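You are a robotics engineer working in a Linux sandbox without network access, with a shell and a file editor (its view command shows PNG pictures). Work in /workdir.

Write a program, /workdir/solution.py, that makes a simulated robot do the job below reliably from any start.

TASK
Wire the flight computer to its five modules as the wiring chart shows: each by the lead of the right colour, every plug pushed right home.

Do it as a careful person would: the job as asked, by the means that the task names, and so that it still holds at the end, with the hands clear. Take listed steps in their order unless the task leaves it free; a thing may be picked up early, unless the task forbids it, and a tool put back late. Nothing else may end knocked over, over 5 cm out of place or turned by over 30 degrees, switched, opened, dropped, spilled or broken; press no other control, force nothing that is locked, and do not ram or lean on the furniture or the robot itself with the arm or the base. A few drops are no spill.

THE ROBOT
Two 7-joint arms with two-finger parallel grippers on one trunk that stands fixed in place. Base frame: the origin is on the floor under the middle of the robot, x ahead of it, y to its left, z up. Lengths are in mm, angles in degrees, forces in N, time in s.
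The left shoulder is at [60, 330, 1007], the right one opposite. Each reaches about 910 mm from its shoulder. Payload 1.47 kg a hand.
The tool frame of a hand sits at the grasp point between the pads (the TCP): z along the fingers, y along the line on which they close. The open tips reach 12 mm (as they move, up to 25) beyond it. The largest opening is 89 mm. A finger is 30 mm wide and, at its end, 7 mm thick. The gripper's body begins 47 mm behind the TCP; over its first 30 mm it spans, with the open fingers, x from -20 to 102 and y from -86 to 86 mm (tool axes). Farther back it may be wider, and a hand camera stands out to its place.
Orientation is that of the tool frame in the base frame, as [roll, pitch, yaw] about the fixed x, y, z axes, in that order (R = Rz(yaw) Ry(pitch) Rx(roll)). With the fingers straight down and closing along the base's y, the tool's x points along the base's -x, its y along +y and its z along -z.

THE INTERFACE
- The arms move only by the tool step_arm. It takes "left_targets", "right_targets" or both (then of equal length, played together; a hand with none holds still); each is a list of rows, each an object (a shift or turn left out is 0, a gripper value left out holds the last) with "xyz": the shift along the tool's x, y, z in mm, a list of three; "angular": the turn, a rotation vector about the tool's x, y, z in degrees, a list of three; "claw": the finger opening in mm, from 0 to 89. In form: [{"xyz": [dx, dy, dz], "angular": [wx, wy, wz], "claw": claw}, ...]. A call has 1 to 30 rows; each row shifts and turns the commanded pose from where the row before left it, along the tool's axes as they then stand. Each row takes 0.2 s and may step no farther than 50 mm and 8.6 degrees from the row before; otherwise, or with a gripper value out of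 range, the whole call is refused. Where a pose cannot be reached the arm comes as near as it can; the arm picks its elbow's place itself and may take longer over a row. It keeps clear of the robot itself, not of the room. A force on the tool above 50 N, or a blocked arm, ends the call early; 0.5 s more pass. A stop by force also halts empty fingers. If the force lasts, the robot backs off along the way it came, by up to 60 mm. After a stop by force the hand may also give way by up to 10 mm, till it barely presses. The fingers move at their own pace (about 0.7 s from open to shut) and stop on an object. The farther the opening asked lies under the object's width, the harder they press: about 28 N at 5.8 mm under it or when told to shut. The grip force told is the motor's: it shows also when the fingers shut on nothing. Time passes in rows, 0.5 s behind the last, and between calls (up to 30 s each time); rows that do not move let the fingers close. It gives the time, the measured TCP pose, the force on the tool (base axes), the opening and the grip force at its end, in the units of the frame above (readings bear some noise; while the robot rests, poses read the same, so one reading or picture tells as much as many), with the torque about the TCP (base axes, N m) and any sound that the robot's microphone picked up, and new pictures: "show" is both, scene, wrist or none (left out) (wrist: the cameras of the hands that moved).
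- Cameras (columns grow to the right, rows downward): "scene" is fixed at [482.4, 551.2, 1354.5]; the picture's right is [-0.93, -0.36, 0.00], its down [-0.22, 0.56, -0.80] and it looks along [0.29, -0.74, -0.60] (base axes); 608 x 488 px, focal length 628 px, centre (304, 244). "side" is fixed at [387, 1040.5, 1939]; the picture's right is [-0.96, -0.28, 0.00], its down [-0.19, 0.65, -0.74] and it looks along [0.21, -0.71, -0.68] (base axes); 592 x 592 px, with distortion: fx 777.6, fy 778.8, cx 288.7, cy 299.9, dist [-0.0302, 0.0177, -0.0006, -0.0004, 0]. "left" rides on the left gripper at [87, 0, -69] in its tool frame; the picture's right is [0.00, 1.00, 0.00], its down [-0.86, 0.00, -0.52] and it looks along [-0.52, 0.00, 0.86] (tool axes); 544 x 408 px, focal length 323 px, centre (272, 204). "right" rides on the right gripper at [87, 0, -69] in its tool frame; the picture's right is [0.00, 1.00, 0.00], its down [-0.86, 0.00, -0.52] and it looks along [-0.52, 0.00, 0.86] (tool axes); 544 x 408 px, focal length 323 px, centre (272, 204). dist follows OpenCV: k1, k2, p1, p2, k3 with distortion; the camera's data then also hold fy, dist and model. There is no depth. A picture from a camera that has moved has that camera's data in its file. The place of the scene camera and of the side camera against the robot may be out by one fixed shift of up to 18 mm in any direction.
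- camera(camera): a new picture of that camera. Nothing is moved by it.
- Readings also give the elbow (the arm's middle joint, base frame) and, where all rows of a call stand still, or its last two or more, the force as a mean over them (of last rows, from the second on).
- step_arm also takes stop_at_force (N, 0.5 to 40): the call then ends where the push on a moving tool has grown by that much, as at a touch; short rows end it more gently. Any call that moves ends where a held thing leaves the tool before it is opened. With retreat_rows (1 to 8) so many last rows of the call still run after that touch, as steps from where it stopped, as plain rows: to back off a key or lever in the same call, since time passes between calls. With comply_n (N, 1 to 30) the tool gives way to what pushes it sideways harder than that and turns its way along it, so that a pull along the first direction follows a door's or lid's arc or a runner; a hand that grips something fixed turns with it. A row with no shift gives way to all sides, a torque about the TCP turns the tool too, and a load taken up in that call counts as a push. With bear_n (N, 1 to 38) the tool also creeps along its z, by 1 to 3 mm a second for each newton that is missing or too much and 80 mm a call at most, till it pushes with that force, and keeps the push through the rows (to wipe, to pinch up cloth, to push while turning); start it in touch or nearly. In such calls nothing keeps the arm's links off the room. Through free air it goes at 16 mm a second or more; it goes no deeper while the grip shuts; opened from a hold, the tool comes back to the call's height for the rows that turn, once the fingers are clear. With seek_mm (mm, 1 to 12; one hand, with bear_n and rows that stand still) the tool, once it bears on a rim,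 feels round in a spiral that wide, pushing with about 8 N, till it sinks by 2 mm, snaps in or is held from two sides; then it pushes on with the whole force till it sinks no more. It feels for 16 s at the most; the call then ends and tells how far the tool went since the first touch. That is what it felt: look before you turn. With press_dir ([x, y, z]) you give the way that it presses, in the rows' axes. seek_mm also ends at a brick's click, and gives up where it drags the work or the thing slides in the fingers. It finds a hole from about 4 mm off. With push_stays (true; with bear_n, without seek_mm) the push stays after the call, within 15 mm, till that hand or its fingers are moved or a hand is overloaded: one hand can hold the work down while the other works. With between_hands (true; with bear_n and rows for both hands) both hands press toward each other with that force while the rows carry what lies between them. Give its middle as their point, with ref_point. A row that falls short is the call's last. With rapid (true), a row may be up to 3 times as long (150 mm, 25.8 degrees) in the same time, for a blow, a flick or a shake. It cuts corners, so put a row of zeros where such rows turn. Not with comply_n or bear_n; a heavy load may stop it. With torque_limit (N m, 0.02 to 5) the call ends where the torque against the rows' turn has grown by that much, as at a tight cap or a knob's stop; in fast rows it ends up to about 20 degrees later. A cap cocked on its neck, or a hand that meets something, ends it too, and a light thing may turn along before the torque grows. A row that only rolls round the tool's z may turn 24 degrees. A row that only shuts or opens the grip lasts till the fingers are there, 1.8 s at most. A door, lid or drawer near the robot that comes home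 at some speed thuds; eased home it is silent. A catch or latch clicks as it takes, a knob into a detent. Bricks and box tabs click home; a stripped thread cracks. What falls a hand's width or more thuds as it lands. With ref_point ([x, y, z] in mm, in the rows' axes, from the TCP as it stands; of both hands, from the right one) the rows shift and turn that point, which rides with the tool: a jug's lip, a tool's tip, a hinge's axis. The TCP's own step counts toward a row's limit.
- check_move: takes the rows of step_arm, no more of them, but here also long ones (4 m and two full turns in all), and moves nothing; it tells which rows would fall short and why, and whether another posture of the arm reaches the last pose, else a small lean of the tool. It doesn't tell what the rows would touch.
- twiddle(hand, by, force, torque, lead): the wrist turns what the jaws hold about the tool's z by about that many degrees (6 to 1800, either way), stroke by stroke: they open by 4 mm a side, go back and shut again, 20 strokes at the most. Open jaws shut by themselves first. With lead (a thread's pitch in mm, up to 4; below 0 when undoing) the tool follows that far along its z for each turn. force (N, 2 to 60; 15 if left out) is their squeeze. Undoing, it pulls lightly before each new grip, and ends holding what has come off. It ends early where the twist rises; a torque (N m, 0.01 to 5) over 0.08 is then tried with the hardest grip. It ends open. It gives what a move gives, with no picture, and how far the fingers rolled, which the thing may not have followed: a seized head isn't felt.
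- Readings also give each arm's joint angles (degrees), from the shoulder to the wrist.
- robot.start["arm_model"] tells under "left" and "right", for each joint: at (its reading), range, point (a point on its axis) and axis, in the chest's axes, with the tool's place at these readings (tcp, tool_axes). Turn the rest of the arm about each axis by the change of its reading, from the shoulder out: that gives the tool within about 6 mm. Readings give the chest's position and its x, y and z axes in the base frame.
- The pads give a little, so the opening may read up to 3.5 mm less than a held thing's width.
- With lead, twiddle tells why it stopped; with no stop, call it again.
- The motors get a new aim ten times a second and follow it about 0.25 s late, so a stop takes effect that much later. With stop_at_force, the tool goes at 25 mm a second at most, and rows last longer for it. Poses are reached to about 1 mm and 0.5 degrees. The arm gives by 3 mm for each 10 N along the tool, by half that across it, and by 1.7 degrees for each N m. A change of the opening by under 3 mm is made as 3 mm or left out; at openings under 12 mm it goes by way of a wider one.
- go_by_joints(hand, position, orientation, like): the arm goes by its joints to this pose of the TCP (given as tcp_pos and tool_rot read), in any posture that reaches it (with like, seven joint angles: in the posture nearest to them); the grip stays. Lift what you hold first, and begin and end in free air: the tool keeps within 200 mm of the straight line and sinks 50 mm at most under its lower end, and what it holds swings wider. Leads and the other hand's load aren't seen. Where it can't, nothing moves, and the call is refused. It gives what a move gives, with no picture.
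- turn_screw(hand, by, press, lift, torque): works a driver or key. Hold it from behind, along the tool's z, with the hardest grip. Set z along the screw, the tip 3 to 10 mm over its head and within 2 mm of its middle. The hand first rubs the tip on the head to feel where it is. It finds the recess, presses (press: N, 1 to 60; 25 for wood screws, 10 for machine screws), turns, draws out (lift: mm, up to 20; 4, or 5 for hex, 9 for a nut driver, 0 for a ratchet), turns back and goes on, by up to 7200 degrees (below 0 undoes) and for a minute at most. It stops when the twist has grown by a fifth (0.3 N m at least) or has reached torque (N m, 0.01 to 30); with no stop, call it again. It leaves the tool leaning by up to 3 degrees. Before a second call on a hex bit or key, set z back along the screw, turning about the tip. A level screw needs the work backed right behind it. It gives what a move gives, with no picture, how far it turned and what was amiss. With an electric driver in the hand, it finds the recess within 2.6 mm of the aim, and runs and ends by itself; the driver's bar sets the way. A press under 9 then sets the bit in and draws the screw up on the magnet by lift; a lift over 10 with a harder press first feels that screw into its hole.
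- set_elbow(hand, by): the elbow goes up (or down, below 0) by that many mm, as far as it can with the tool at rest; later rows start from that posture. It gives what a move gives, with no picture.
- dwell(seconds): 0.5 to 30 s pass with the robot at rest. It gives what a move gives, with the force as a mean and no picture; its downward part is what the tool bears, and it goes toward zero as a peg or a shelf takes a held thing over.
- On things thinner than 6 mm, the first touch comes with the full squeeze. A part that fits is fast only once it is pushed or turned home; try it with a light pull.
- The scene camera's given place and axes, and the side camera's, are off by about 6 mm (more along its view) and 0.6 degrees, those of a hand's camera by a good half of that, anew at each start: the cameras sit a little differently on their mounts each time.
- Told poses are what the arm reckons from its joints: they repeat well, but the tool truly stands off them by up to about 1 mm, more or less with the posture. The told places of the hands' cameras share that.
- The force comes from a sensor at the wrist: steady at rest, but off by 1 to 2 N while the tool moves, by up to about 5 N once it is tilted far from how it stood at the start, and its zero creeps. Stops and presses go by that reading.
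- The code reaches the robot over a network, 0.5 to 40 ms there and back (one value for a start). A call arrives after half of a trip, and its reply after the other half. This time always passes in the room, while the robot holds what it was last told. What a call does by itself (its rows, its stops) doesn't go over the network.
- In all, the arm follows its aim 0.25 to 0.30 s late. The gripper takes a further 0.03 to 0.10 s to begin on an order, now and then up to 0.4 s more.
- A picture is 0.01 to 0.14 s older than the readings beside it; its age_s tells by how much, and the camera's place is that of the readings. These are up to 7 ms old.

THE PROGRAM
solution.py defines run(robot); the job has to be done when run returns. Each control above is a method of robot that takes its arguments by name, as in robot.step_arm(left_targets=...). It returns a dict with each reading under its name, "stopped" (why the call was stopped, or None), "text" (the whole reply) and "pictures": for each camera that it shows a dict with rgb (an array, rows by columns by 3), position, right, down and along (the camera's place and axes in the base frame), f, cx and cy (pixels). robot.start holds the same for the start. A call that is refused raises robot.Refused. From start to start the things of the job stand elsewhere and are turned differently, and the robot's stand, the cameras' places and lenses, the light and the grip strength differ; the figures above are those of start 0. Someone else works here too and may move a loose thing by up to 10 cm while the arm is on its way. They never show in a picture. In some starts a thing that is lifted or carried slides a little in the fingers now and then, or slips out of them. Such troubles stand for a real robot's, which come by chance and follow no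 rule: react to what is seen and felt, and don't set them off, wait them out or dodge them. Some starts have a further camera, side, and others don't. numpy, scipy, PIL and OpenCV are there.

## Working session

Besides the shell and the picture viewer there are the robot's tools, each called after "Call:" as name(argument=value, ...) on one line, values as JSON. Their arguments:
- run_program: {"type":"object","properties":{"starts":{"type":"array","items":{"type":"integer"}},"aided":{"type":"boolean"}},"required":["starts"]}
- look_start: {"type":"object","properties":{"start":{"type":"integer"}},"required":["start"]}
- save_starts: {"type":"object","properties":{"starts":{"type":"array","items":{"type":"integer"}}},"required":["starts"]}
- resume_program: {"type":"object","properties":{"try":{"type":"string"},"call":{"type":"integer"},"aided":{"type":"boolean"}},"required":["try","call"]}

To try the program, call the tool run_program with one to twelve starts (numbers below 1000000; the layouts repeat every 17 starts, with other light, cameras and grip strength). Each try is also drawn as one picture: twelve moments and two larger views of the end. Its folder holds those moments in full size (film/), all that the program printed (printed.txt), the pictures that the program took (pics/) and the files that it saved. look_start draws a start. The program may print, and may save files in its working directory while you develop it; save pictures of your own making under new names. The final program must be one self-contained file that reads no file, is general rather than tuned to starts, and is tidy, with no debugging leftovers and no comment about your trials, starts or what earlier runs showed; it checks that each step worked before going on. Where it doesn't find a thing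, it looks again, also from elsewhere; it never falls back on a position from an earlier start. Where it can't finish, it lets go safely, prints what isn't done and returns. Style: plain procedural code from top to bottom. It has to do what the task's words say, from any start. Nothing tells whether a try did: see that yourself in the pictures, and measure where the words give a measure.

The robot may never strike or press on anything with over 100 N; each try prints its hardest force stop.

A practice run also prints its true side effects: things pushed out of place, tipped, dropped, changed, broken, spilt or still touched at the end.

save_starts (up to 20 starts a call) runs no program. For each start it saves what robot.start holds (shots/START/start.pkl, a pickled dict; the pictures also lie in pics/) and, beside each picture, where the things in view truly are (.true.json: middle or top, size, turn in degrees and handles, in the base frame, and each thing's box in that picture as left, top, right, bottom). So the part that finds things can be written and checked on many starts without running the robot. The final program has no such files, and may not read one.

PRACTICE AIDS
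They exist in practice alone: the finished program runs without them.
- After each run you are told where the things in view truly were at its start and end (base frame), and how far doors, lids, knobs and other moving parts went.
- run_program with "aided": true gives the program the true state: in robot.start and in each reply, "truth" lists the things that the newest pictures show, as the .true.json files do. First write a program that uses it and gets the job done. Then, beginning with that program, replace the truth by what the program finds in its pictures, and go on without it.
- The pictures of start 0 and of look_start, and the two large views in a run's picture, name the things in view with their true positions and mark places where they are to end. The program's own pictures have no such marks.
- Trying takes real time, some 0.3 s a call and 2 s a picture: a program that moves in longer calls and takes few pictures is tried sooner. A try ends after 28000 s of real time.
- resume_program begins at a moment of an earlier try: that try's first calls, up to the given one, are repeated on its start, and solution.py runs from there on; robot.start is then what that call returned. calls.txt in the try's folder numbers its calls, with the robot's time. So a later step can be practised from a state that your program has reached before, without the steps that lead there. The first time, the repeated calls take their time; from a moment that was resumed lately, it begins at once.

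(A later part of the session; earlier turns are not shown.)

```bash
cd /workdir && ls && wc -l src/*.py
```

```text
brief.sh
build.sh
dev.py
ed.py
hang_cases.py
lg.sh
old
pics
pv.py
runs
sheet.py
shots
solution.py
src
start0
t1.py
t10.py
t11.py
t12.py
t13.py
t14.py
t15.py
t16.py
t17.py
t18.py
t19.py
t2.py
t20.py
t21.py
t22.py
t23.py
t24.py
t25.py
t26.py
t27.py
t28.py
t29.py
t3.py
t30.py
t31.py
t4.py
t5.py
t6.py
t7.py
t8.py
t9.py
tr.py
v
vis.py
zv.py
   73 src/a_base.py
  234 src/b_arm.py
   88 src/c_see.py
  167 src/d_row.py
  175 src/e_plug.py
  420 src/f_hands.py
  135 src/g_job.py
   40 src/x_dev.py
   32 src/x_e1.py
   25 src/x_e2.py
   26 src/x_survey.py
 1415 total
```

```bash
cd /workdir && cat src/a_base.py src/b_arm.py src/c_see.py
```

```text
"""Wire the flight computer to its five modules as the chart on the wall shows.

Lengths are in mm, angles in degrees. A pose is a point and a 3 x 3 matrix whose
columns are the axes. A plug's pose is the middle of its body, with z towards the cord.
"""
import itertools

import cv2
import numpy as np
from scipy import ndimage
from scipy.spatial.transform import Rotation

X, Y, Z = np.eye(3)
HANDS = ("left", "right")
OTHER = {"left": "right", "right": "left"}
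SIDE = {"left": 1, "right": -1}
UPRIGHT = np.diag([1.0, -1.0, -1.0])    # fingers down, camera on the far side
CAMERA = np.array([86.8, 0.0, -69.2])   # the hand camera in the tool frame
CAMERA_TILT = 31.1
FINGER_END = 24.5                       # how far the shut fingers reach beyond the TCP
BENCH_HEIGHT = 740.0                    # where the search for the bench top begins
MODULE_HEIGHT = 29.0
BENCH_DEPTH = 335.0                     # from the row of sockets to the wall
HANG_AHEAD, HANG_DROP = 63.0, 315.0     # where a lead's free plug hangs from the one that is held
CORD = 3.4                              # the thickness of a cord
PARKED = np.array([0.0, 0, 0, 110, 0, 70, 0])       # an arm's joints, roughly, while it waits

# The kinds of plug: the body's measures (thin, wide, long) and the length of the metal tip.
KINDS = {"round": {"body": (12, 12, 27), "tip": 14}, "square": {"body": (13, 15.5, 27), "tip": 13},
         "flat": {"body": (10, 17, 27), "tip": 9}}
MOUTHS = {(4.4, 4.4): "round", (6.4, 6.4): "round", (13, 9): "square", (13, 5.6): "flat"}

NOW = {}        # the newest readings
ARMS = {}       # the arms' geometry
BENCH = {}      # what has been measured of the bench


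# ---------------------------------------------------------------- geometry

def unit(v):
    v = np.asarray(v, float)
    return v / np.linalg.norm(v, axis=-1, keepdims=True)


def turn(axis, degrees):
    return Rotation.from_rotvec(unit(axis) * np.radians(degrees)).as_matrix()


def angle_between(R0, R1):
    return np.degrees(Rotation.from_matrix(R0.T @ R1).magnitude())


def frame(x, z):
    """Axes with this z, and with x as near to the given one as can be."""
    z = unit(z)
    y = unit(np.cross(z, x))
    return np.column_stack([np.cross(y, z), y, z])


def search(score, start, spread, rounds, count):
    """The parameters with the best score, by drawing ever closer round the best draws."""
    random = np.random.default_rng(0)
    middle, mix = np.array(start, float), np.diag(np.asarray(spread, float))
    best, best_score = middle, -np.inf
    for _ in range(rounds):
        draws = middle + random.standard_normal((count, len(middle))) @ mix.T
        draws[0], draws[1] = middle, best
        scores = score(draws)
        order = np.argsort(-scores)[:max(count // 8, 12)]
        best, best_score, middle = draws[order[0]], scores[order[0]], draws[order].mean(0)
        mix = np.linalg.cholesky(0.8 * np.cov(draws[order].T) + 0.25 * mix @ mix.T)
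    return best, best_score


# ---------------------------------------------------------------- the arms

# Balls that cover a hand from its knuckles to its flange: x, y, z in the tool frame, radius.
HAND_BALLS = np.array([
    [0, -30, -35, 18], [0, 30, -35, 18], [0, -45, -75, 28], [0, 45, -75, 28],
    [0, -35, -110, 32], [0, 35, -110, 32], [0, 0, -160, 42], [-42, -15, -108, 24],
    [-42, 15, -108, 24], [103, 0, -84, 24], [65, 0, -125, 14]], float)
SEEDS = np.array([[0, 25, 0, 100, q5, q6, q7] for q5, q6 in ((0, 60), (0, -60), (-100, 70), (100, 70))
                  for q7 in (-120, 0, 120)], float)


def load_arms(start):
    chest = np.array(start["chest position"], float)
    for hand in HANDS:
        model = start["arm_model"][hand]
        u, _, vt = np.linalg.svd(np.array(model["tool_axes"], float).T)
        ARMS[hand] = {"at": np.array(model["at"], float), "range": np.array(model["range"], float),
                      "axis": unit(model["axis"]), "point": np.array(model["point"], float) + chest,
                      "tcp": np.array(model["tcp"], float) + chest, "axes": u @ vt}


def forward(hand, q):
    """Tool poses, joint points and joint axes for rows of joint angles."""
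    arm, q = ARMS[hand], np.atleast_2d(q)
    R, shift = np.tile(np.eye(3), (len(q), 1, 1)), np.zeros((len(q), 3))
    points, axes = np.empty((2, len(q), 7, 3))
    for j, (point, axis) in enumerate(zip(arm["point"], arm["axis"])):
        points[:, j], axes[:, j] = R @ point + shift, R @ axis
        K, a = np.cross(np.eye(3), axis), np.radians(q[:, j] - arm["at"][j])[:, None, None]
        R = R @ (np.eye(3) + np.sin(a) * K + (1 - np.cos(a)) * (K @ K))
        shift = points[:, j] - R @ point
    return R @ arm["tcp"] + shift, R @ arm["axes"], points, axes


def inverse(hand, p, R, q, steps=36, stiffness=1.0):
    """Joint angles near the rows of q that reach the pose, and which of them do."""
    low, high = ARMS[hand]["range"].T
    q = rest = np.array(np.atleast_2d(q), float)
    for step in range(steps):
        tcp, axes, points, joint_axes = forward(hand, q)
        twist = Rotation.from_matrix(R @ axes.transpose(0, 2, 1)).as_rotvec()
        error = np.hstack([(p - tcp) / 250, twist * stiffness])
        Jt = np.concatenate([np.cross(joint_axes, tcp[:, None] - points) / 250, joint_axes * stiffness], 2)
        J, settling = Jt.transpose(0, 2, 1), step >= steps - 8
        Ji = Jt @ np.linalg.inv(J @ Jt + (1e-4 if settling else 1e-2) * np.eye(6))
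        change = (Ji @ error[..., None])[..., 0]
        if not settling:
            pull = np.radians(0.2 * (rest - q) + np.maximum(low + 35 - q, 0) - np.maximum(q - high + 35, 0))
            change += pull - (Ji @ J @ pull[..., None])[..., 0]
        change /= np.maximum(1, 2 * np.abs(change).max(1))[:, None]
        q = np.clip(q + np.degrees(change), low + 2, high - 2)
    return q, np.linalg.norm(error, axis=1) < 0.004


def balls(hand, q):
    """Middles and radii of balls that cover the hand, the wrist and the forearm."""
    tcp, R, points, _ = forward(hand, q)
    on_hand = tcp[:, None] + HAND_BALLS[:, :3] @ R.transpose(0, 2, 1)
    elbow, wrist, flange = points[:, 3], points[:, 5], tcp - 225 * R[:, :, 2]
    on_arm = np.stack([flange, wrist, (elbow + 2 * wrist) / 3, (2 * elbow + wrist) / 3, elbow], 1)
    return np.concatenate([on_hand, on_arm], 1), np.r_[HAND_BALLS[:, 3], 50, 58, 55, 60, 65]


def room_gap(hand, q):
    """The least distance from the arm to the bench, the modules and the room round them."""
    middles, radii = balls(hand, q)
    if "top" not in BENCH:
        return np.full(len(middles), 100.0)
    x, y, z = middles.transpose(2, 0, 1)
    beside_row = np.maximum(np.abs(x - BENCH["row_x"] + 15) - 45, 0)
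    beside_bench = np.maximum(BENCH["row_y"][1] + 70 - y, 0)
    gaps = [z - BENCH["table"], np.hypot(beside_row, np.maximum(z - BENCH["top"], 0)), BENCH["wall"] - x,
            y - BENCH["row_y"][0] + 250, np.hypot(beside_bench, np.maximum(z - BENCH["table"] - 70, 0))]
    return (np.min(gaps, 0) - radii).min(1)


def arm_gap(hand, q, other_q):
    """The least distance between this arm at each row of q and the other arm."""
    (mine, radii), (others, _) = balls(hand, q), balls(OTHER[hand], other_q)
    return (np.linalg.norm(mine[:, :, None] - others[:, None], axis=3) - radii[:, None] - radii).min((1, 2))


def postures(hand, poses, since=None, bend=42):
    """For each pose the easiest joint angles and what they cost; the cost is infinite out of reach."""
    since = joints(hand) if since is None else since
    seeds = np.vstack([SEEDS, since])
    p, R = (np.repeat(np.array(part, float), len(seeds), 0) for part in zip(*poses))
    q, reached = inverse(hand, p, R, np.tile(seeds, (len(poses), 1)))
    low, high = ARMS[hand]["range"].T
    gap = room_gap(hand, q)
    cost = (np.maximum(35 - np.minimum(q - low, high - q), 0).sum(1) + 0.15 * np.abs(q[:, 2])
            + np.maximum(30 - np.abs(q[:, 5]), 0) + np.maximum(55 - q[:, 3], 0) + np.maximum(15 - gap, 0)
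            + np.maximum(np.abs(q[:, [2, 4]]) - (45, 110), 0).sum(1) + 0.08 * np.abs(q - since).sum(1))
    cost = np.where(reached & (gap > 2) & (q[:, 3] > bend), cost, np.inf).reshape(len(poses), -1)
    best = np.arange(len(poses)), cost.argmin(1)
    return q.reshape(len(poses), -1, 7)[best], cost[best]


# ---------------------------------------------------------------- moving

class Trouble(Exception):
    """A step did not work out."""


def call(robot, control, **arguments):
    reply = getattr(robot, control)(**arguments)
    NOW.update({key: value for key, value in reply.items() if key != "pictures"})
    return reply


def pose(hand):
    return (np.array(NOW[hand + "_tcp_pos"], float),
            Rotation.from_euler("xyz", NOW[hand + "_tool_rot"], degrees=True).as_matrix())


def joints(hand):
    return np.array(NOW[hand + "_joint angles"], float)


def opening(hand):
    return NOW[hand + "_opening"]


def force(hand):
    return np.array(NOW[hand + "_contact_force"], float)


def step(robot, hand, rows, **options):
    return call(robot, "step_arm", **{hand + "_targets": rows}, **options)


def set_claw(robot, hand, width):
    step(robot, hand, [{"claw": float(width)}])


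def slide_hands(robot, goals, pace=25, **options):
    """Move one tool or both along straight lines to these poses, by at most pace mm a row."""
    moves = {hand: (pose(hand)[1], p - pose(hand)[0], Rotation.from_matrix(pose(hand)[1].T @ R).as_rotvec(True))
             for hand, (p, R) in goals.items()}
    count = max(max(np.linalg.norm(shift) / pace, np.linalg.norm(twist) / 6) for _, shift, twist in moves.values())
    count = int(np.clip(np.ceil(count), 1, 30))
    for hand, (R, shift, twist) in moves.items():
        axes = R @ Rotation.from_rotvec(np.outer(np.arange(count) / count, twist), degrees=True).as_matrix()
        options[hand + "_targets"] = [{"xyz": row.tolist(), "angular": (twist / count).tolist()}
                                      for row in shift / count @ axes]
    if call(robot, "step_arm", **options)["stopped"]:
        raise Trouble(f"a move was stopped: {NOW['stopped']}")


def slide(robot, hand, p, R=None, pace=25, **options):
    slide_hands(robot, {hand: (p, pose(hand)[1] if R is None else R)}, pace, **options)


def is_at(hand, tool, distance, angle):
    return np.linalg.norm(pose(hand)[0] - tool[0]) < distance and angle_between(pose(hand)[1], tool[1]) < angle


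def advance(robot, hand, tool):
    """Move the last stretch to a pose and meet it closely; False where something is in the way."""
    free = force(hand)
    try:
        for _ in range(3):
            slide(robot, hand, *tool, stop_at_force=8)
            if is_at(hand, tool, 0.7, 0.6) or np.linalg.norm(force(hand) - free) > 4:
                break
    except Trouble:
        return False
    return is_at(hand, tool, 2.5, 2.5)


def leaning(hand, p, R, like):
    """The pose at p with the fingers pointing as much further outwards as it takes to reach it, and its posture."""
    across = np.cross(p - ARMS[hand]["point"][0], Z)
    for lean in range(0, 50, 7):
        q, reached = inverse(hand, p, turn(across, lean) @ R, like, 20)
        if reached[0] and q[0, 3] > 48:
            return p, turn(across, lean) @ R, q[0]
    raise Trouble(f"the {hand} hand cannot reach {np.round(p)}")


def route(hand, goal, stray):
    """Joint angles to pass through so that the TCP keeps near a straight line or an arch over it."""
    start = joints(hand)
    p0, p1 = forward(hand, [start, goal])[0]
    floor = min(10, *room_gap(hand, [start, goal])) - 1
    best, best_cost = None, np.inf
    for rise, legs in itertools.product((0, 50, 110), (1, 2, 3, 5)):
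        share = np.linspace(0, 1, legs + 1)[:, None]
        line = p0 + share * (p1 - p0) + np.sin(np.pi * share) * rise * Z
        way = start + share * (goal - start)
        if legs > 1:
            way[1:-1] = inverse(hand, line[1:-1], forward(hand, way[1:-1])[1], way[1:-1], 8, 0.3)[0]
        path, wanted = (np.concatenate(np.linspace(v[:-1], v[1:], 8, axis=1)) for v in (way, line))
        strayed = np.linalg.norm(forward(hand, path)[0] - wanted, axis=1).max()
        cost = (legs + rise / 40 + max(strayed - stray, 0) / 4 + max(floor - room_gap(hand, path).min(), 0) * 5
                + max(10 - arm_gap(hand, path, joints(OTHER[hand])).min(), 0) / 10)
        if cost < best_cost:
            best, best_cost = way[1:], cost
        if best_cost < 2:
            break
    return best


def travel(robot, hand, p, R, like=None, stray=40):
    """Go by the joints to a pose in free air, in the posture nearest to like or else the easiest."""
    if like is None:
        q, cost = postures(hand, [(p, R)], bend=15)
        reached = np.isfinite(cost)
    else:
        q, reached = inverse(hand, p, R, like, 14)
    if not reached[0]:
        raise Trouble(f"the {hand} hand cannot reach {np.round(p)}")
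    way = route(hand, q[0], stray)
    points, axes = forward(hand, way)[:2]
    points[-1], axes[-1] = p, R
    for point, tool, angles in zip(points, axes, way):
        try:
            call(robot, "go_by_joints", hand=hand, position=point.tolist(), like=angles.tolist(),
                 orientation=Rotation.from_matrix(tool).as_euler("xyz", degrees=True).tolist())
        except robot.Refused as refusal:
            print(f'   !! refused {hand} {pose(hand)[0]} {joints(hand).round()} -> {point} {angles.round()} other {pose(OTHER[hand])[0]} gap {arm_gap(hand, np.linspace(joints(hand), angles, 8), joints(OTHER[hand])).round()} {refusal}')  #DBG
            slide(robot, hand, point, tool)
        if NOW["stopped"]:
            raise Trouble(f"a move was stopped: {NOW['stopped']}")
    if not is_at(hand, (p, R), 10, 10):
        raise Trouble(f"the {hand} hand did not get to {np.round(p)}")


def viewpoint(eye, pitch, yaw=0.0):
    """The tool pose that puts the camera at eye, looking pitch degrees ahead of straight down."""
    R = turn(Z, yaw) @ turn(Y, -pitch - CAMERA_TILT) @ UPRIGHT
    return np.asarray(eye, float) - R @ CAMERA, R


# ---------------------------------------------------------------- the hand cameras

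# The outline of one open finger in the tool frame, as seen from the camera.
FINGER_EDGES = np.array([
    [[15, 53.3, -22], [15, 53.3, -9]], [[15, 52.3, -3], [15, 52.3, 10]], [[15, 51, 11.5], [15, 47.5, 11.5]],
    [[10, 44.4, 11], [-10, 44.4, 11]], [[-14, 44.4, 7], [-14, 44.4, -22]]])
MOUNTS = {hand: np.zeros(4) for hand in HANDS}      # each camera's shift on its mount, and its roll


def snapshot(robot, hand):
    call(robot, "dwell", seconds=0.5)       # a picture is older than the readings beside it
    picture = call(robot, "camera", camera=hand)["pictures"][hand]
    return dict(picture, hand=hand, tool=pose(hand), opening=opening(hand))


def project(view, points):
    """Picture positions of points, as column + 1j * row."""
    (tcp, R), mount = view["tool"], MOUNTS[view["hand"]]
    d = np.asarray(points, float) - tcp - R @ (CAMERA + mount[:3])
    spot = (d @ view["right"] + 1j * (d @ view["down"])) / np.maximum(d @ view["along"], 1)
    return spot * view["f"] * np.exp(-1j * np.radians(mount[3])) + view["cx"] + 1j * view["cy"]


def sight_line(view, spot):
    """The camera's place, and the direction in which it sees a picture position."""
    (tcp, R), mount = view["tool"], MOUNTS[view["hand"]]
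    w = (spot - view["cx"] - 1j * view["cy"]) * np.exp(1j * np.radians(mount[3])) / view["f"]
    way = view["along"] + np.multiply.outer(w.real, view["right"]) + np.multiply.outer(w.imag, view["down"])
    return tcp + R @ (CAMERA + mount[:3]), unit(way)


def at_height(view, spot, z):
    eye, way = sight_line(view, spot)
    return eye + way * (z - eye[2]) / np.minimum(way[..., 2:], -1e-3)


def crossing(lines):
    """The point nearest to all sight lines, and how far it lies off the farthest of them."""
    across = [np.eye(3) - np.outer(way, way) for _, way in lines]
    point = np.linalg.lstsq(sum(across), sum(M @ eye for M, (eye, _) in zip(across, lines)), rcond=None)[0]
    return point, max(np.linalg.norm(M @ (point - eye)) for M, (eye, _) in zip(across, lines))


def sample(image, spots):
    return ndimage.map_coordinates(image, [spots.imag, spots.real], order=1, mode="nearest")


def calibrate(views):
    """Find how a camera sits on its mount from the outline of its own open fingers."""
    grey = np.mean([np.sqrt(np.minimum(view["rgb"].max(2), 130).astype(np.float32)) for view in views], 0)
    edges = np.concatenate([FINGER_EDGES, FINGER_EDGES[:, ::-1] * (1, -1, 1)])
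    points = np.linspace(edges[:, 0], edges[:, 1], 10, axis=1) - CAMERA
    axes, view = turn(Y, -CAMERA_TILT) @ np.column_stack([Y, -X, Z]), views[0]

    def contrast(mounts, image, gap):
        d = (points - mounts[:, None, None, :3]) @ axes
        spots = (d[..., 0] + 1j * d[..., 1]) / d[..., 2] * np.exp(-1j * np.radians(mounts[:, 3, None, None]))
        spots = spots * view["f"] + view["cx"] + 1j * view["cy"]
        out = 1j * gap * np.exp(1j * np.angle(spots[..., -1:] - spots[..., :1]))
        return (sample(image, spots + out) - sample(image, spots - out)).mean((1, 2))

    rough, fine = (cv2.GaussianBlur(grey, (0, 0), blur) for blur in (2.2, 0.8))
    mount, _ = search(lambda m: contrast(m, rough, 3), np.zeros(4), (3.5, 3.5, 3.5, 0.3), 6, 600)
    MOUNTS[view["hand"]], _ = search(lambda m: contrast(m, fine, 1), mount, (0.5, 0.5, 0.5, 0.2), 10, 100)


def unhidden(view):
    """The pixels that the hand's own fingers do not cover."""
    mask, (tcp, R), inner = np.ones(view["rgb"].shape[:2], np.uint8), view["tool"], view["opening"] / 2 - 1
    end = 13 + (FINGER_END - 11) * (1 - (view["opening"] / 89) ** 2)
    for side in (-1, 1):
        for outer, z0, z1 in ((13, -30, 0), (45, -60, -32)):
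            corners = np.array(list(itertools.product((-16, 17), (inner, inner + outer), (end + z0, end + z1))))
            spots = project(view, tcp + corners * (1, side, 1) @ R.T)
            cv2.fillConvexPoly(mask, cv2.convexHull(np.int32(np.column_stack([spots.real, spots.imag]))), 0)
    return mask


def flatten(view, image, points):
    """The image as it shows on a grid of points."""
    spots = project(view, points).astype(np.complex64)
    return cv2.remap(image, spots.real.copy(), spots.imag.copy(), cv2.INTER_LINEAR)


def plan_grid(xs, ys, z):
    return np.stack(np.broadcast_arrays(xs[:, None], ys, z), -1)
```

```bash
cd /workdir && cat src/d_row.py src/e_plug.py
```

```text
# ---------------------------------------------------------------- colours

# log(red / green) and log(blue / green) of each colour, over those of the bench top.
TINTS = {"white": (-0.10, 0.18), "yellow": (0.07, -0.80), "green": (-0.83, -0.28),
         "blue": (-0.51, 0.78), "red": (1.00, 0.20)}
BENCH_TONE = {}     # the bench top's colour in each camera


def tones(view):
    """Per pixel: the two tints and the lightness, all against the bench top."""
    logs = np.log(cv2.GaussianBlur(view["rgb"].astype(np.float32), (0, 0), 0.5) + 6)
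    mix = np.float32([[1, 0, 1 / 3], [-1, -1, 1 / 3], [0, 1, 1 / 3]])
    return logs @ mix - BENCH_TONE.get(view["hand"], 0)


def learn_bench_tone(view):
    grid = plan_grid(np.arange(640.0, 860, 4), np.arange(-400.0, 100, 4), BENCH_HEIGHT)
    seen = flatten(view, unhidden(view), grid) > 0
    BENCH_TONE[view["hand"]] = np.median(flatten(view, tones(view), grid)[seen], 0)


def colour_index(tone):
    """Which of the tints each tone is nearest to."""
    return np.linalg.norm(tone[..., None, :2] - np.float32(list(TINTS.values())), axis=-1).argmin(-1)


# ---------------------------------------------------------------- the sockets

def socket_marks(view, xs, ys):
    """How much each place on the plane of the modules' tops looks like a mark on a plain surface."""
    grid = plan_grid(xs, ys, BENCH_HEIGHT + MODULE_HEIGHT)
    grey = cv2.GaussianBlur(flatten(view, np.log(view["rgb"].max(2) + np.float32(15)), grid), (0, 0), 0.8)
    edge = np.hypot(*np.gradient(grey))
    inner, gap, outer = (cv2.boxFilter(edge, -1, size, normalize=False) for size in ((11, 15), (17, 19), (35, 23)))
    marks = cv2.GaussianBlur((inner / 165) / ((outer - gap) / 482 + 0.004), (0, 0), 1.5)
    return marks * cv2.erode(flatten(view, unhidden(view), grid), np.ones((25, 37), np.uint8))


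def rough_sockets(views):
    """The ten strongest marks that lie on one line across the bench, from left to right."""
    xs, ys = np.arange(480.0, 700), np.arange(-620.0, 400)
    marks = np.max([socket_marks(view, xs, ys) for view in views], 0)
    rows, columns = np.nonzero((marks == ndimage.maximum_filter(marks, (21, 61))) & (marks > 4))
    found = np.column_stack([xs[rows], ys[columns], np.full(len(rows), BENCH_HEIGHT + MODULE_HEIGHT)])
    strength, best = marks[rows, columns], []
    for a, b in itertools.combinations(found, 2):
        if abs(a[1] - b[1]) > 150:
            near = np.nonzero(np.abs((found - a) @ unit(np.cross(b - a, Z))) < 6)[0]
            best = max(best, near[np.argsort(-strength[near])[:10]], key=lambda picks: strength[picks].sum())
    if len(best) < 10:
        raise Trouble("the ten sockets are not in sight")
    return sorted(found[best], key=lambda point: -point[1])


def socket_outline(mouth):
    """A filter that answers to the edge of a socket with this mouth, at 5 px a mm."""
    x, y = np.abs(np.mgrid[-45:46, -45:46] / 5)
    long, short = np.array(mouth) / 2
    outside = np.hypot(x, y) - long if long == short else np.maximum(x - long, y - short)
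    edge = outside * np.exp(-(outside / 0.7) ** 2)
    return np.float32(np.where(edge > 0, edge / edge[edge > 0].sum(), -edge / edge[edge < 0].sum()))


def sight_socket(view, near, mouth):
    """The sight line to a socket with this mouth near a point, and how clearly it shows."""
    offsets = np.arange(-17, 17.1, 0.2)
    grid = plan_grid(near[0] + offsets, near[1] + offsets, near[2])
    if not flatten(view, unhidden(view), grid).all():
        return None, 0
    grey = flatten(view, view["rgb"].max(2) + np.float32(15), grid)
    answer = np.abs(cv2.matchTemplate(grey / grey.mean(), socket_outline(mouth), cv2.TM_CCORR))
    row, column = np.unravel_index(answer.argmax(), answer.shape)
    return sight_line(view, project(view, grid[row + 45, column + 45])), answer.max()


def measure_sockets(rough, wide_views, close_views):
    """Each socket's kind, its place as either hand finds it, and the tone of the box that it is in."""
    sockets, heights = [], {hand: [] for hand in HANDS}
    for near in rough:
        views = [view for view in close_views if abs(view["tool"][0][1] - near[1]) < 115]
        sights = {mouth: [sight_socket(view, near, mouth) for view in views] for mouth in MOUTHS}
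        mouth = max(MOUTHS, key=lambda mouth: sum(clear for _, clear in sights[mouth]))
        lines = {hand: [line for view, (line, clear) in zip(views, sights[mouth])
                        if clear > 0.07 and view["hand"] == hand] for hand in HANDS}
        if not any(lines.values()):
            raise Trouble(f"no socket shows near {np.round(near)}")
        for hand in HANDS:
            if len(lines[hand]) > 1 and crossing(lines[hand])[1] < 1.5:
                heights[hand].append(crossing(lines[hand])[0][2])
        view = min(wide_views, key=lambda view: abs(view["tool"][0][1] - near[1]))
        beside = plan_grid(near[0] + np.arange(-8.0, 9, 2), near[1] + np.array([-14.0, -11, 11, 14]), near[2])
        tone = np.median(flatten(view, tones(view), beside), (0, 1))
        sockets.append({"kind": MOUTHS[mouth], "lines": lines, "tone": tone})
    if min(map(len, heights.values())) < 2:
        raise Trouble("the sockets' height is unclear")
    for socket in sockets:
        for hand, lines in socket.pop("lines").items():
            if lines:
                socket[hand] = np.median([eye + way * (np.median(heights[hand]) - eye[2]) / way[2]
                                          for eye, way in lines], 0)
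        socket["at"] = np.mean([socket[hand] for hand in HANDS if hand in socket], 0)
    return sockets


def sort_sockets(sockets):
    """The computer's five sockets from left to right, and the modules' sockets by the module's colour."""
    first = min(range(6), key=lambda i: sockets[i]["at"][1] - sockets[i + 4]["at"][1])
    computer, modules = sockets[first:first + 5], {}
    grey = np.median([socket["tone"][2] for socket in computer])
    for socket in sockets[:first] + sockets[first + 5:]:
        colour = list(TINTS)[colour_index(socket["tone"])]
        modules["black" if colour == "white" and socket["tone"][2] < grey - 0.3 else colour] = socket
    if len(modules) < 5:
        raise Trouble("the five modules cannot be told apart")
    return computer, modules


# ---------------------------------------------------------------- the chart

def read_chart(view, module_colours):
    """The chart's rows from the top down: the colour of the lead, and that of the module it runs to."""
    ys, zs = np.mean(BENCH["row_y"]) + np.arange(300.0, -400, -1), BENCH["table"] + np.arange(400.0, 35, -1)
    grid = np.stack(np.broadcast_arrays(BENCH["wall"], ys, zs[:, None]), -1)
    tone, seen = flatten(view, tones(view), grid), flatten(view, unhidden(view), grid) > 0
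    coloured = seen & (np.linalg.norm(tone[..., :2] - TINTS["white"], axis=2) > 0.4)
    masks = {name: coloured & (colour_index(tone) == i) for i, name in enumerate(TINTS) if name != "white"}
    masks["black"] = seen & ~coloured & (tone[..., 2] < np.percentile(tone[seen][:, 2], 70) - 0.75)
    depth = ndimage.median_filter(coloured.sum(0), 25) / max(np.percentile(coloured.sum(0), 95), 1)
    columns = (np.abs(depth - 0.3) < 0.2, 5, TINTS), (depth > 0.6, 27, module_colours)
    found = [{}, {}]
    for heights, (column, thickness, names) in zip(found, columns):
        for name in set(names) - {"white"}:
            cover = ndimage.uniform_filter1d(masks[name][:, column].sum(1) / max(column.sum(), 1), thickness)
            if cover.max() < 0.4:
                raise Trouble(f"nothing {name} shows on the chart")
            heights[name] = cover.argmax()
    marks = sorted([*found[0].values(), *found[1].values()])
    rows = np.array([mark for mark, before in zip(marks, [-99] + marks) if mark - before > 16])
    leads, modules = ({np.abs(rows - mark).argmin(): name for name, mark in heights.items()} for heights in found)
    if len(rows) != 5 or len(leads) != 4 or len(modules) != 4:
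        raise Trouble("the chart's five rows are unclear")
    return [(leads.get(row, "white"), modules.get(row, "white")) for row in range(5)]


def note_bench(computer, modules):
    """Keep the measures of the bench, and the boxes that stand on it with their colours."""
    places = np.array(sorted((socket["at"] for socket in [*computer, *modules.values()]), key=lambda at: at[1]))
    ahead, (row_x, _, top) = unit(np.cross((places[-1] - places[0]) * (1, 1, 0), Z)), places.mean(0)
    BENCH.update(row_x=row_x, row_y=(places[0, 1], places[-1, 1]), top=top, table=top - MODULE_HEIGHT,
                 wall=row_x + BENCH_DEPTH, axes=frame(ahead, Z), boxes=[], spans=[],
                 x=(row_x - 85, row_x + 295), y=(places[0, 1] - 250, places[-1, 1] + 55))
    for shade, socket in [("grey", computer[2]), *modules.items()]:
        width = computer[0]["at"][1] - computer[4]["at"][1] + 44 if shade == "grey" else 54
        for length, height, inset in ((66, MODULE_HEIGHT + 1, 0), (96, 4, 16)):
            middle = socket["at"] - 6 * ahead + (height / 2 - MODULE_HEIGHT) * Z
            BENCH["boxes"].append((shade, middle, np.array([length, width - inset, height])))


def ground(points):
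    """The height of the bench, or of what stands fixed on it, under each point."""
    heights = np.full(points.shape[:-1], BENCH["table"])
    for _, middle, size in BENCH["boxes"]:
        inside = (np.abs((points - middle) @ BENCH["axes"]) < size / 2 + 2)[..., :2].all(-1)
        heights[inside] = np.maximum(heights[inside], middle[2] + size[2] / 2)
    return heights


# ---------------------------------------------------------------- the plugs

# How far towards its full tint a pixel is that lies on the very edge of a plug.
EDGE_SHARE = {"white": 0.42, "yellow": 0.5, "green": 0.38, "blue": 0.45, "red": 0.38}


ROUNDING = np.array([0.8, 0.8, 0])      # by how much its rounded edges make a plug's body look smaller
STUBS = [7, 6.5, 5.5, 5, 4, 3, 2]
TIPW = [9]


def box_corners(middle, size, axes=np.eye(3)):
    return middle + (np.array(list(itertools.product((-0.5, 0.5), repeat=3))) * size) @ axes.T


def paint(image, view, corners, value):
    """Fill the outline that a convex thing has in the picture."""
    if ((corners - sight_line(view, 0j)[0]) @ view["along"]).min() > 10:
        spots = project(view, corners)
        cv2.fillConvexPoly(image, cv2.convexHull(np.int32(np.column_stack([spots.real, spots.imag]).round())), value)


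def beyond_bench(view):
    if "beyond" not in view:
        rows, columns = np.indices(view["rgb"].shape[:2])
        x, y, _ = np.moveaxis(at_height(view, columns + 1j * rows, BENCH["table"]), -1, 0)
        view["beyond"] = np.uint8((x != np.clip(x, *BENCH["x"])) | (y != np.clip(y, *BENCH["y"])))
    return view["beyond"]


def colour_score(view, colour):
    """Per pixel: 1 where it shows this colour of lead, -1 where it does not, 0 where that cannot be told."""
    tone, tint = tones(view), np.float32(TINTS[colour])
    along, across = (tone[..., :2] @ axis / (tint @ tint) for axis in (tint, tint[::-1] * np.float32([1, -1])))
    score = np.clip((along - EDGE_SHARE[colour]) * 4, -1, 1)
    if colour == "white":
        foreign = (np.linalg.norm(tone[..., :2] - tint, axis=2) > 0.22) | (tone[..., 2] < -0.7)
    else:
        foreign = np.abs(across) > 0.15 + 0.3 * np.abs(along)
    score = np.where(foreign, np.minimum(score, -0.4), score)
    blind = beyond_bench(view).copy()
    for shade, middle, size in BENCH["boxes"]:
        if shade == colour or (colour == "white" and shade != "yellow"):
            paint(blind, view, box_corners(middle, size, BENCH["axes"]), 1)
    score[(blind > 0) & (score > -0.5) | (unhidden(view) == 0)] = 0
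    return np.float32(score)


def blurred(view, score, near, blur):
    """The score smoothed by that many mm at the distance of a point."""
    depth = max((near - sight_line(view, 0j)[0]) @ view["along"], 40)
    return cv2.GaussianBlur(score, (0, 0), blur * view["f"] / depth)


def outline_score(views, scores, lead, middles, axes, spacing):
    """The area in mm2 of the lead's colour, less that of others, that plugs in these poses cover in a picture."""
    size, total = np.array(lead["body"]) - ROUNDING, 0
    lines = [((np.arange(n) + 0.5) / n - 0.5) * length for length in size for n in [int(np.ceil(length / spacing))]]
    stubs = [((0, 0, 1.5 + 3 * i), 3 * width) for i, width in enumerate(STUBS)]
    if lead["colour"] == "white":       # bare metal has the tint of white
        stubs += [((0, y, -z), TIPW[0]) for y in (-4, 0, 4) for z in np.arange(1.5, lead["tip"], 3)]
    stub, stub_area = np.array([point for point, _ in stubs], float), np.array([area for _, area in stubs])
    for view, score in zip(views, scores):
        to_eye = np.einsum("nij,ni->nj", axes, unit(sight_line(view, 0j)[0] - middles))
        points, areas = [], []
        for k in range(3):
            face = np.array(list(itertools.product(*(lines[:k] + [[size[k] / 2]] + lines[k + 1:]))))
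            points.append(face * np.where(to_eye < 0, -1, 1)[:, None])
            areas.append(np.repeat(np.abs(to_eye[:, k, None]) * size.prod() / size[k] / len(face), len(face), 1))
        slope = np.hypot(to_eye[:, 0], to_eye[:, 1])[:, None]
        in_sight = np.clip((np.abs(stub[:, 2]) * slope - size[0] / 2 * np.abs(to_eye[:, 2:])) / 3 + 0.5, 0, 1)
        points.append(np.broadcast_to(stub + np.sign(stub) * size / 2 * Z, (len(axes), *stub.shape)))
        areas.append(stub_area * slope * in_sight)
        spots = middles[:, None] + np.concatenate(points, 1) @ axes.transpose(0, 2, 1)
        total = total + (flatten(view, score, spots) * np.concatenate(areas, 1)).sum(1)
    return total / len(views)


def refine_plug(views, scores, lead, middle, axes, spread, blur, rounds=8, count=120):
    """Shift and turn a plug's body, by about spread (mm, tilt, roll), until it fits the pictures best."""
    smooth = [blurred(view, score, middle, blur) for view, score in zip(views, scores)]

    def moved(change):
        middles = middle + change[..., :3]
        turned = axes @ Rotation.from_rotvec(change[..., 3:], degrees=True).as_matrix()
        lowest = middles[..., 2:] - np.abs(turned[..., 2, :]) @ (np.array(lead["body"])[:, None] / 2)
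        return middles + np.maximum(BENCH["table"] - 0.5 - lowest, 0) * Z, turned

    change, fit = search(lambda change: outline_score(views, smooth, lead, *moved(change), 2.2 * blur),
                         np.zeros(6), np.repeat(spread, (3, 2, 1)), rounds, count)
    return *moved(change), fit


def likely_places(views, scores, xs, ys, zs):
    """Where something as thick as a plug shows in all the pictures, the clearest place first."""
    grid = np.array([plan_grid(xs, ys, z) for z in zs])
    seen = [flatten(view, blurred(view, score, grid[0].mean((0, 1)), 4), grid.reshape(-1, len(ys), 3))
            for view, score in zip(views, scores)]
    lift = grid[..., 2] - ground(grid[0])
    votes = np.sum(seen, 0).reshape(lift.shape) - np.where(lift < 3, 9, np.minimum(lift / 150, 0.5))
    peaks = np.nonzero((votes == ndimage.maximum_filter(votes, (15, 9, 9))) & (votes > 0.2))
    return grid[peaks][np.argsort(-votes[peaks])]


def shown_share(views, scores, lead, middle, axes):
    """From 1 where the pictures show a plug in this pose down to -1 where they show none."""
    shown, told, whole = (outline_score(views, [part(score) for score in scores], lead, middle[None], axes[None], 2)[0]
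                          for part in (np.copy, np.abs, np.ones_like))
    return shown / max(told, 0.6 * whole)


def fit_plug(views, scores, lead, near):
    """The pose of the plug at this rough place."""
    tails = np.array([turn(Z, yaw) @ turn(Y, -rise) @ X for rise in (-30, 0, 30, 60) for yaw in range(0, 360, 20)])
    tries = [(near + shift * tail, frame(Z, tail)) for tail in tails for shift in (-6, 0, 6)]
    smooth = [blurred(view, score, near, 2) for view, score in zip(views, scores)]
    middle, axes = tries[outline_score(views, smooth, lead, *map(np.array, zip(*tries)), 4).argmax()]
    fits = [refine_plug(views, scores, lead, middle, axes @ flip, (3, 12, 25), 1.6, 6)
            for flip in (np.eye(3), turn(X, 180))]
    middle, axes, _ = max(fits, key=lambda fit: fit[2])
    fits = [refine_plug(views, scores, lead, middle, axes @ turn(Z, roll), (0.8, 4, 12), 0.9)
            for roll in range(0, 90 if lead["kind"] == "round" else 180, 45)]
    return max(fits, key=lambda fit: fit[2])[:2]


def loose_plugs(views, lead, xs, ys, most):
    """The poses of the lead's plugs that the pictures show in this part of the bench."""
    scores, plugs = [colour_score(view, lead["colour"]) for view in views], []
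    for near in likely_places(views, scores, xs, ys, BENCH["table"] + np.arange(6, 100, 4))[:most + 2]:
        if len(plugs) < most and all(np.linalg.norm(near - middle) > 15 for middle, _ in plugs):
            plug = fit_plug(views, scores, lead, near)
            if shown_share(views, scores, lead, *plug) > 0.3:
                plugs.append(plug)
    return plugs


def hanging_plug(views, lead, near, axes):
    """The pose of the plug that hangs near this point, and is likely to be turned like these axes."""
    scores, offsets = [colour_score(view, lead["colour"]) for view in views], np.arange(-90, 91, 3.0)
    for place in likely_places(views, scores, *(near[:, None] + offsets))[:2]:
        middle, upright, _ = refine_plug(views, scores, lead, place, axes, (3, 4, 5), 1.6)
        fits = {roll: refine_plug(views, scores, lead, middle, upright @ turn(Z, roll), (0.8, 3, 10), 0.9)
                for roll in ((0, 45) if lead["kind"] == "round" else (0, 45, 90, -45))}
        plug = fits[max(fits, key=lambda roll: fits[roll][2] * (1.03 if roll == 0 else 1))][:2]
        if shown_share(views, scores, lead, *plug) > 0.4:
            return plug
    raise Trouble("no plug is seen hanging")


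def cord_pieces(views, lead, anchors):
    """Straight pieces of the lead's cord a little way from these plugs, each as a pose with z leading away."""
    scores = [blurred(view, colour_score(view, lead["colour"]), anchors[0], 0.6) for view in views]
    rays, bends, heights = (part.ravel() for part in np.meshgrid(np.radians(np.arange(0, 360, 1.5)),
                                                                 np.radians(np.arange(-48, 49, 8)), (1.7, 4, 7)))
    outward, along = (np.column_stack([np.cos(angle), np.sin(angle), 0 * angle]) for angle in (rays, rays + bends))
    pieces = []
    for anchor, distance in itertools.product(anchors, (45, 65, 85)):
        middles = (anchor + distance * outward) * (1, 1, 0) + np.outer(BENCH["table"] + heights, Z)
        line = middles[:, None] + np.arange(-15, 16, 3)[:, None] * along[:, None]
        on, left, right = (np.min([flatten(view, score, line + side * np.cross(Z, along)[:, None])
                                   for view, score in zip(views, scores)], 0).mean(1) for side in (0, 4.5, -4.5))
        best = (on - np.maximum(left, right)).argmax()
        if on[best] > 0.2:
            pieces.append((middles[best], frame(-Z, along[best])))
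    return pieces


def clutter(views, points, colours=tuple(TINTS)):
    """At which of the points some picture shows a lead with one of these colours, and none shows that it is free."""
    for view in views:
        if colours not in view:
            view[colours] = cv2.dilate(np.max([colour_score(view, colour) for colour in colours], 0), np.ones((3, 3)))
    shown = np.array([flatten(view, view[colours], points) for view in views])
    return (shown.min(0) > -0.2) & (shown.max(0) > 0.3)
```

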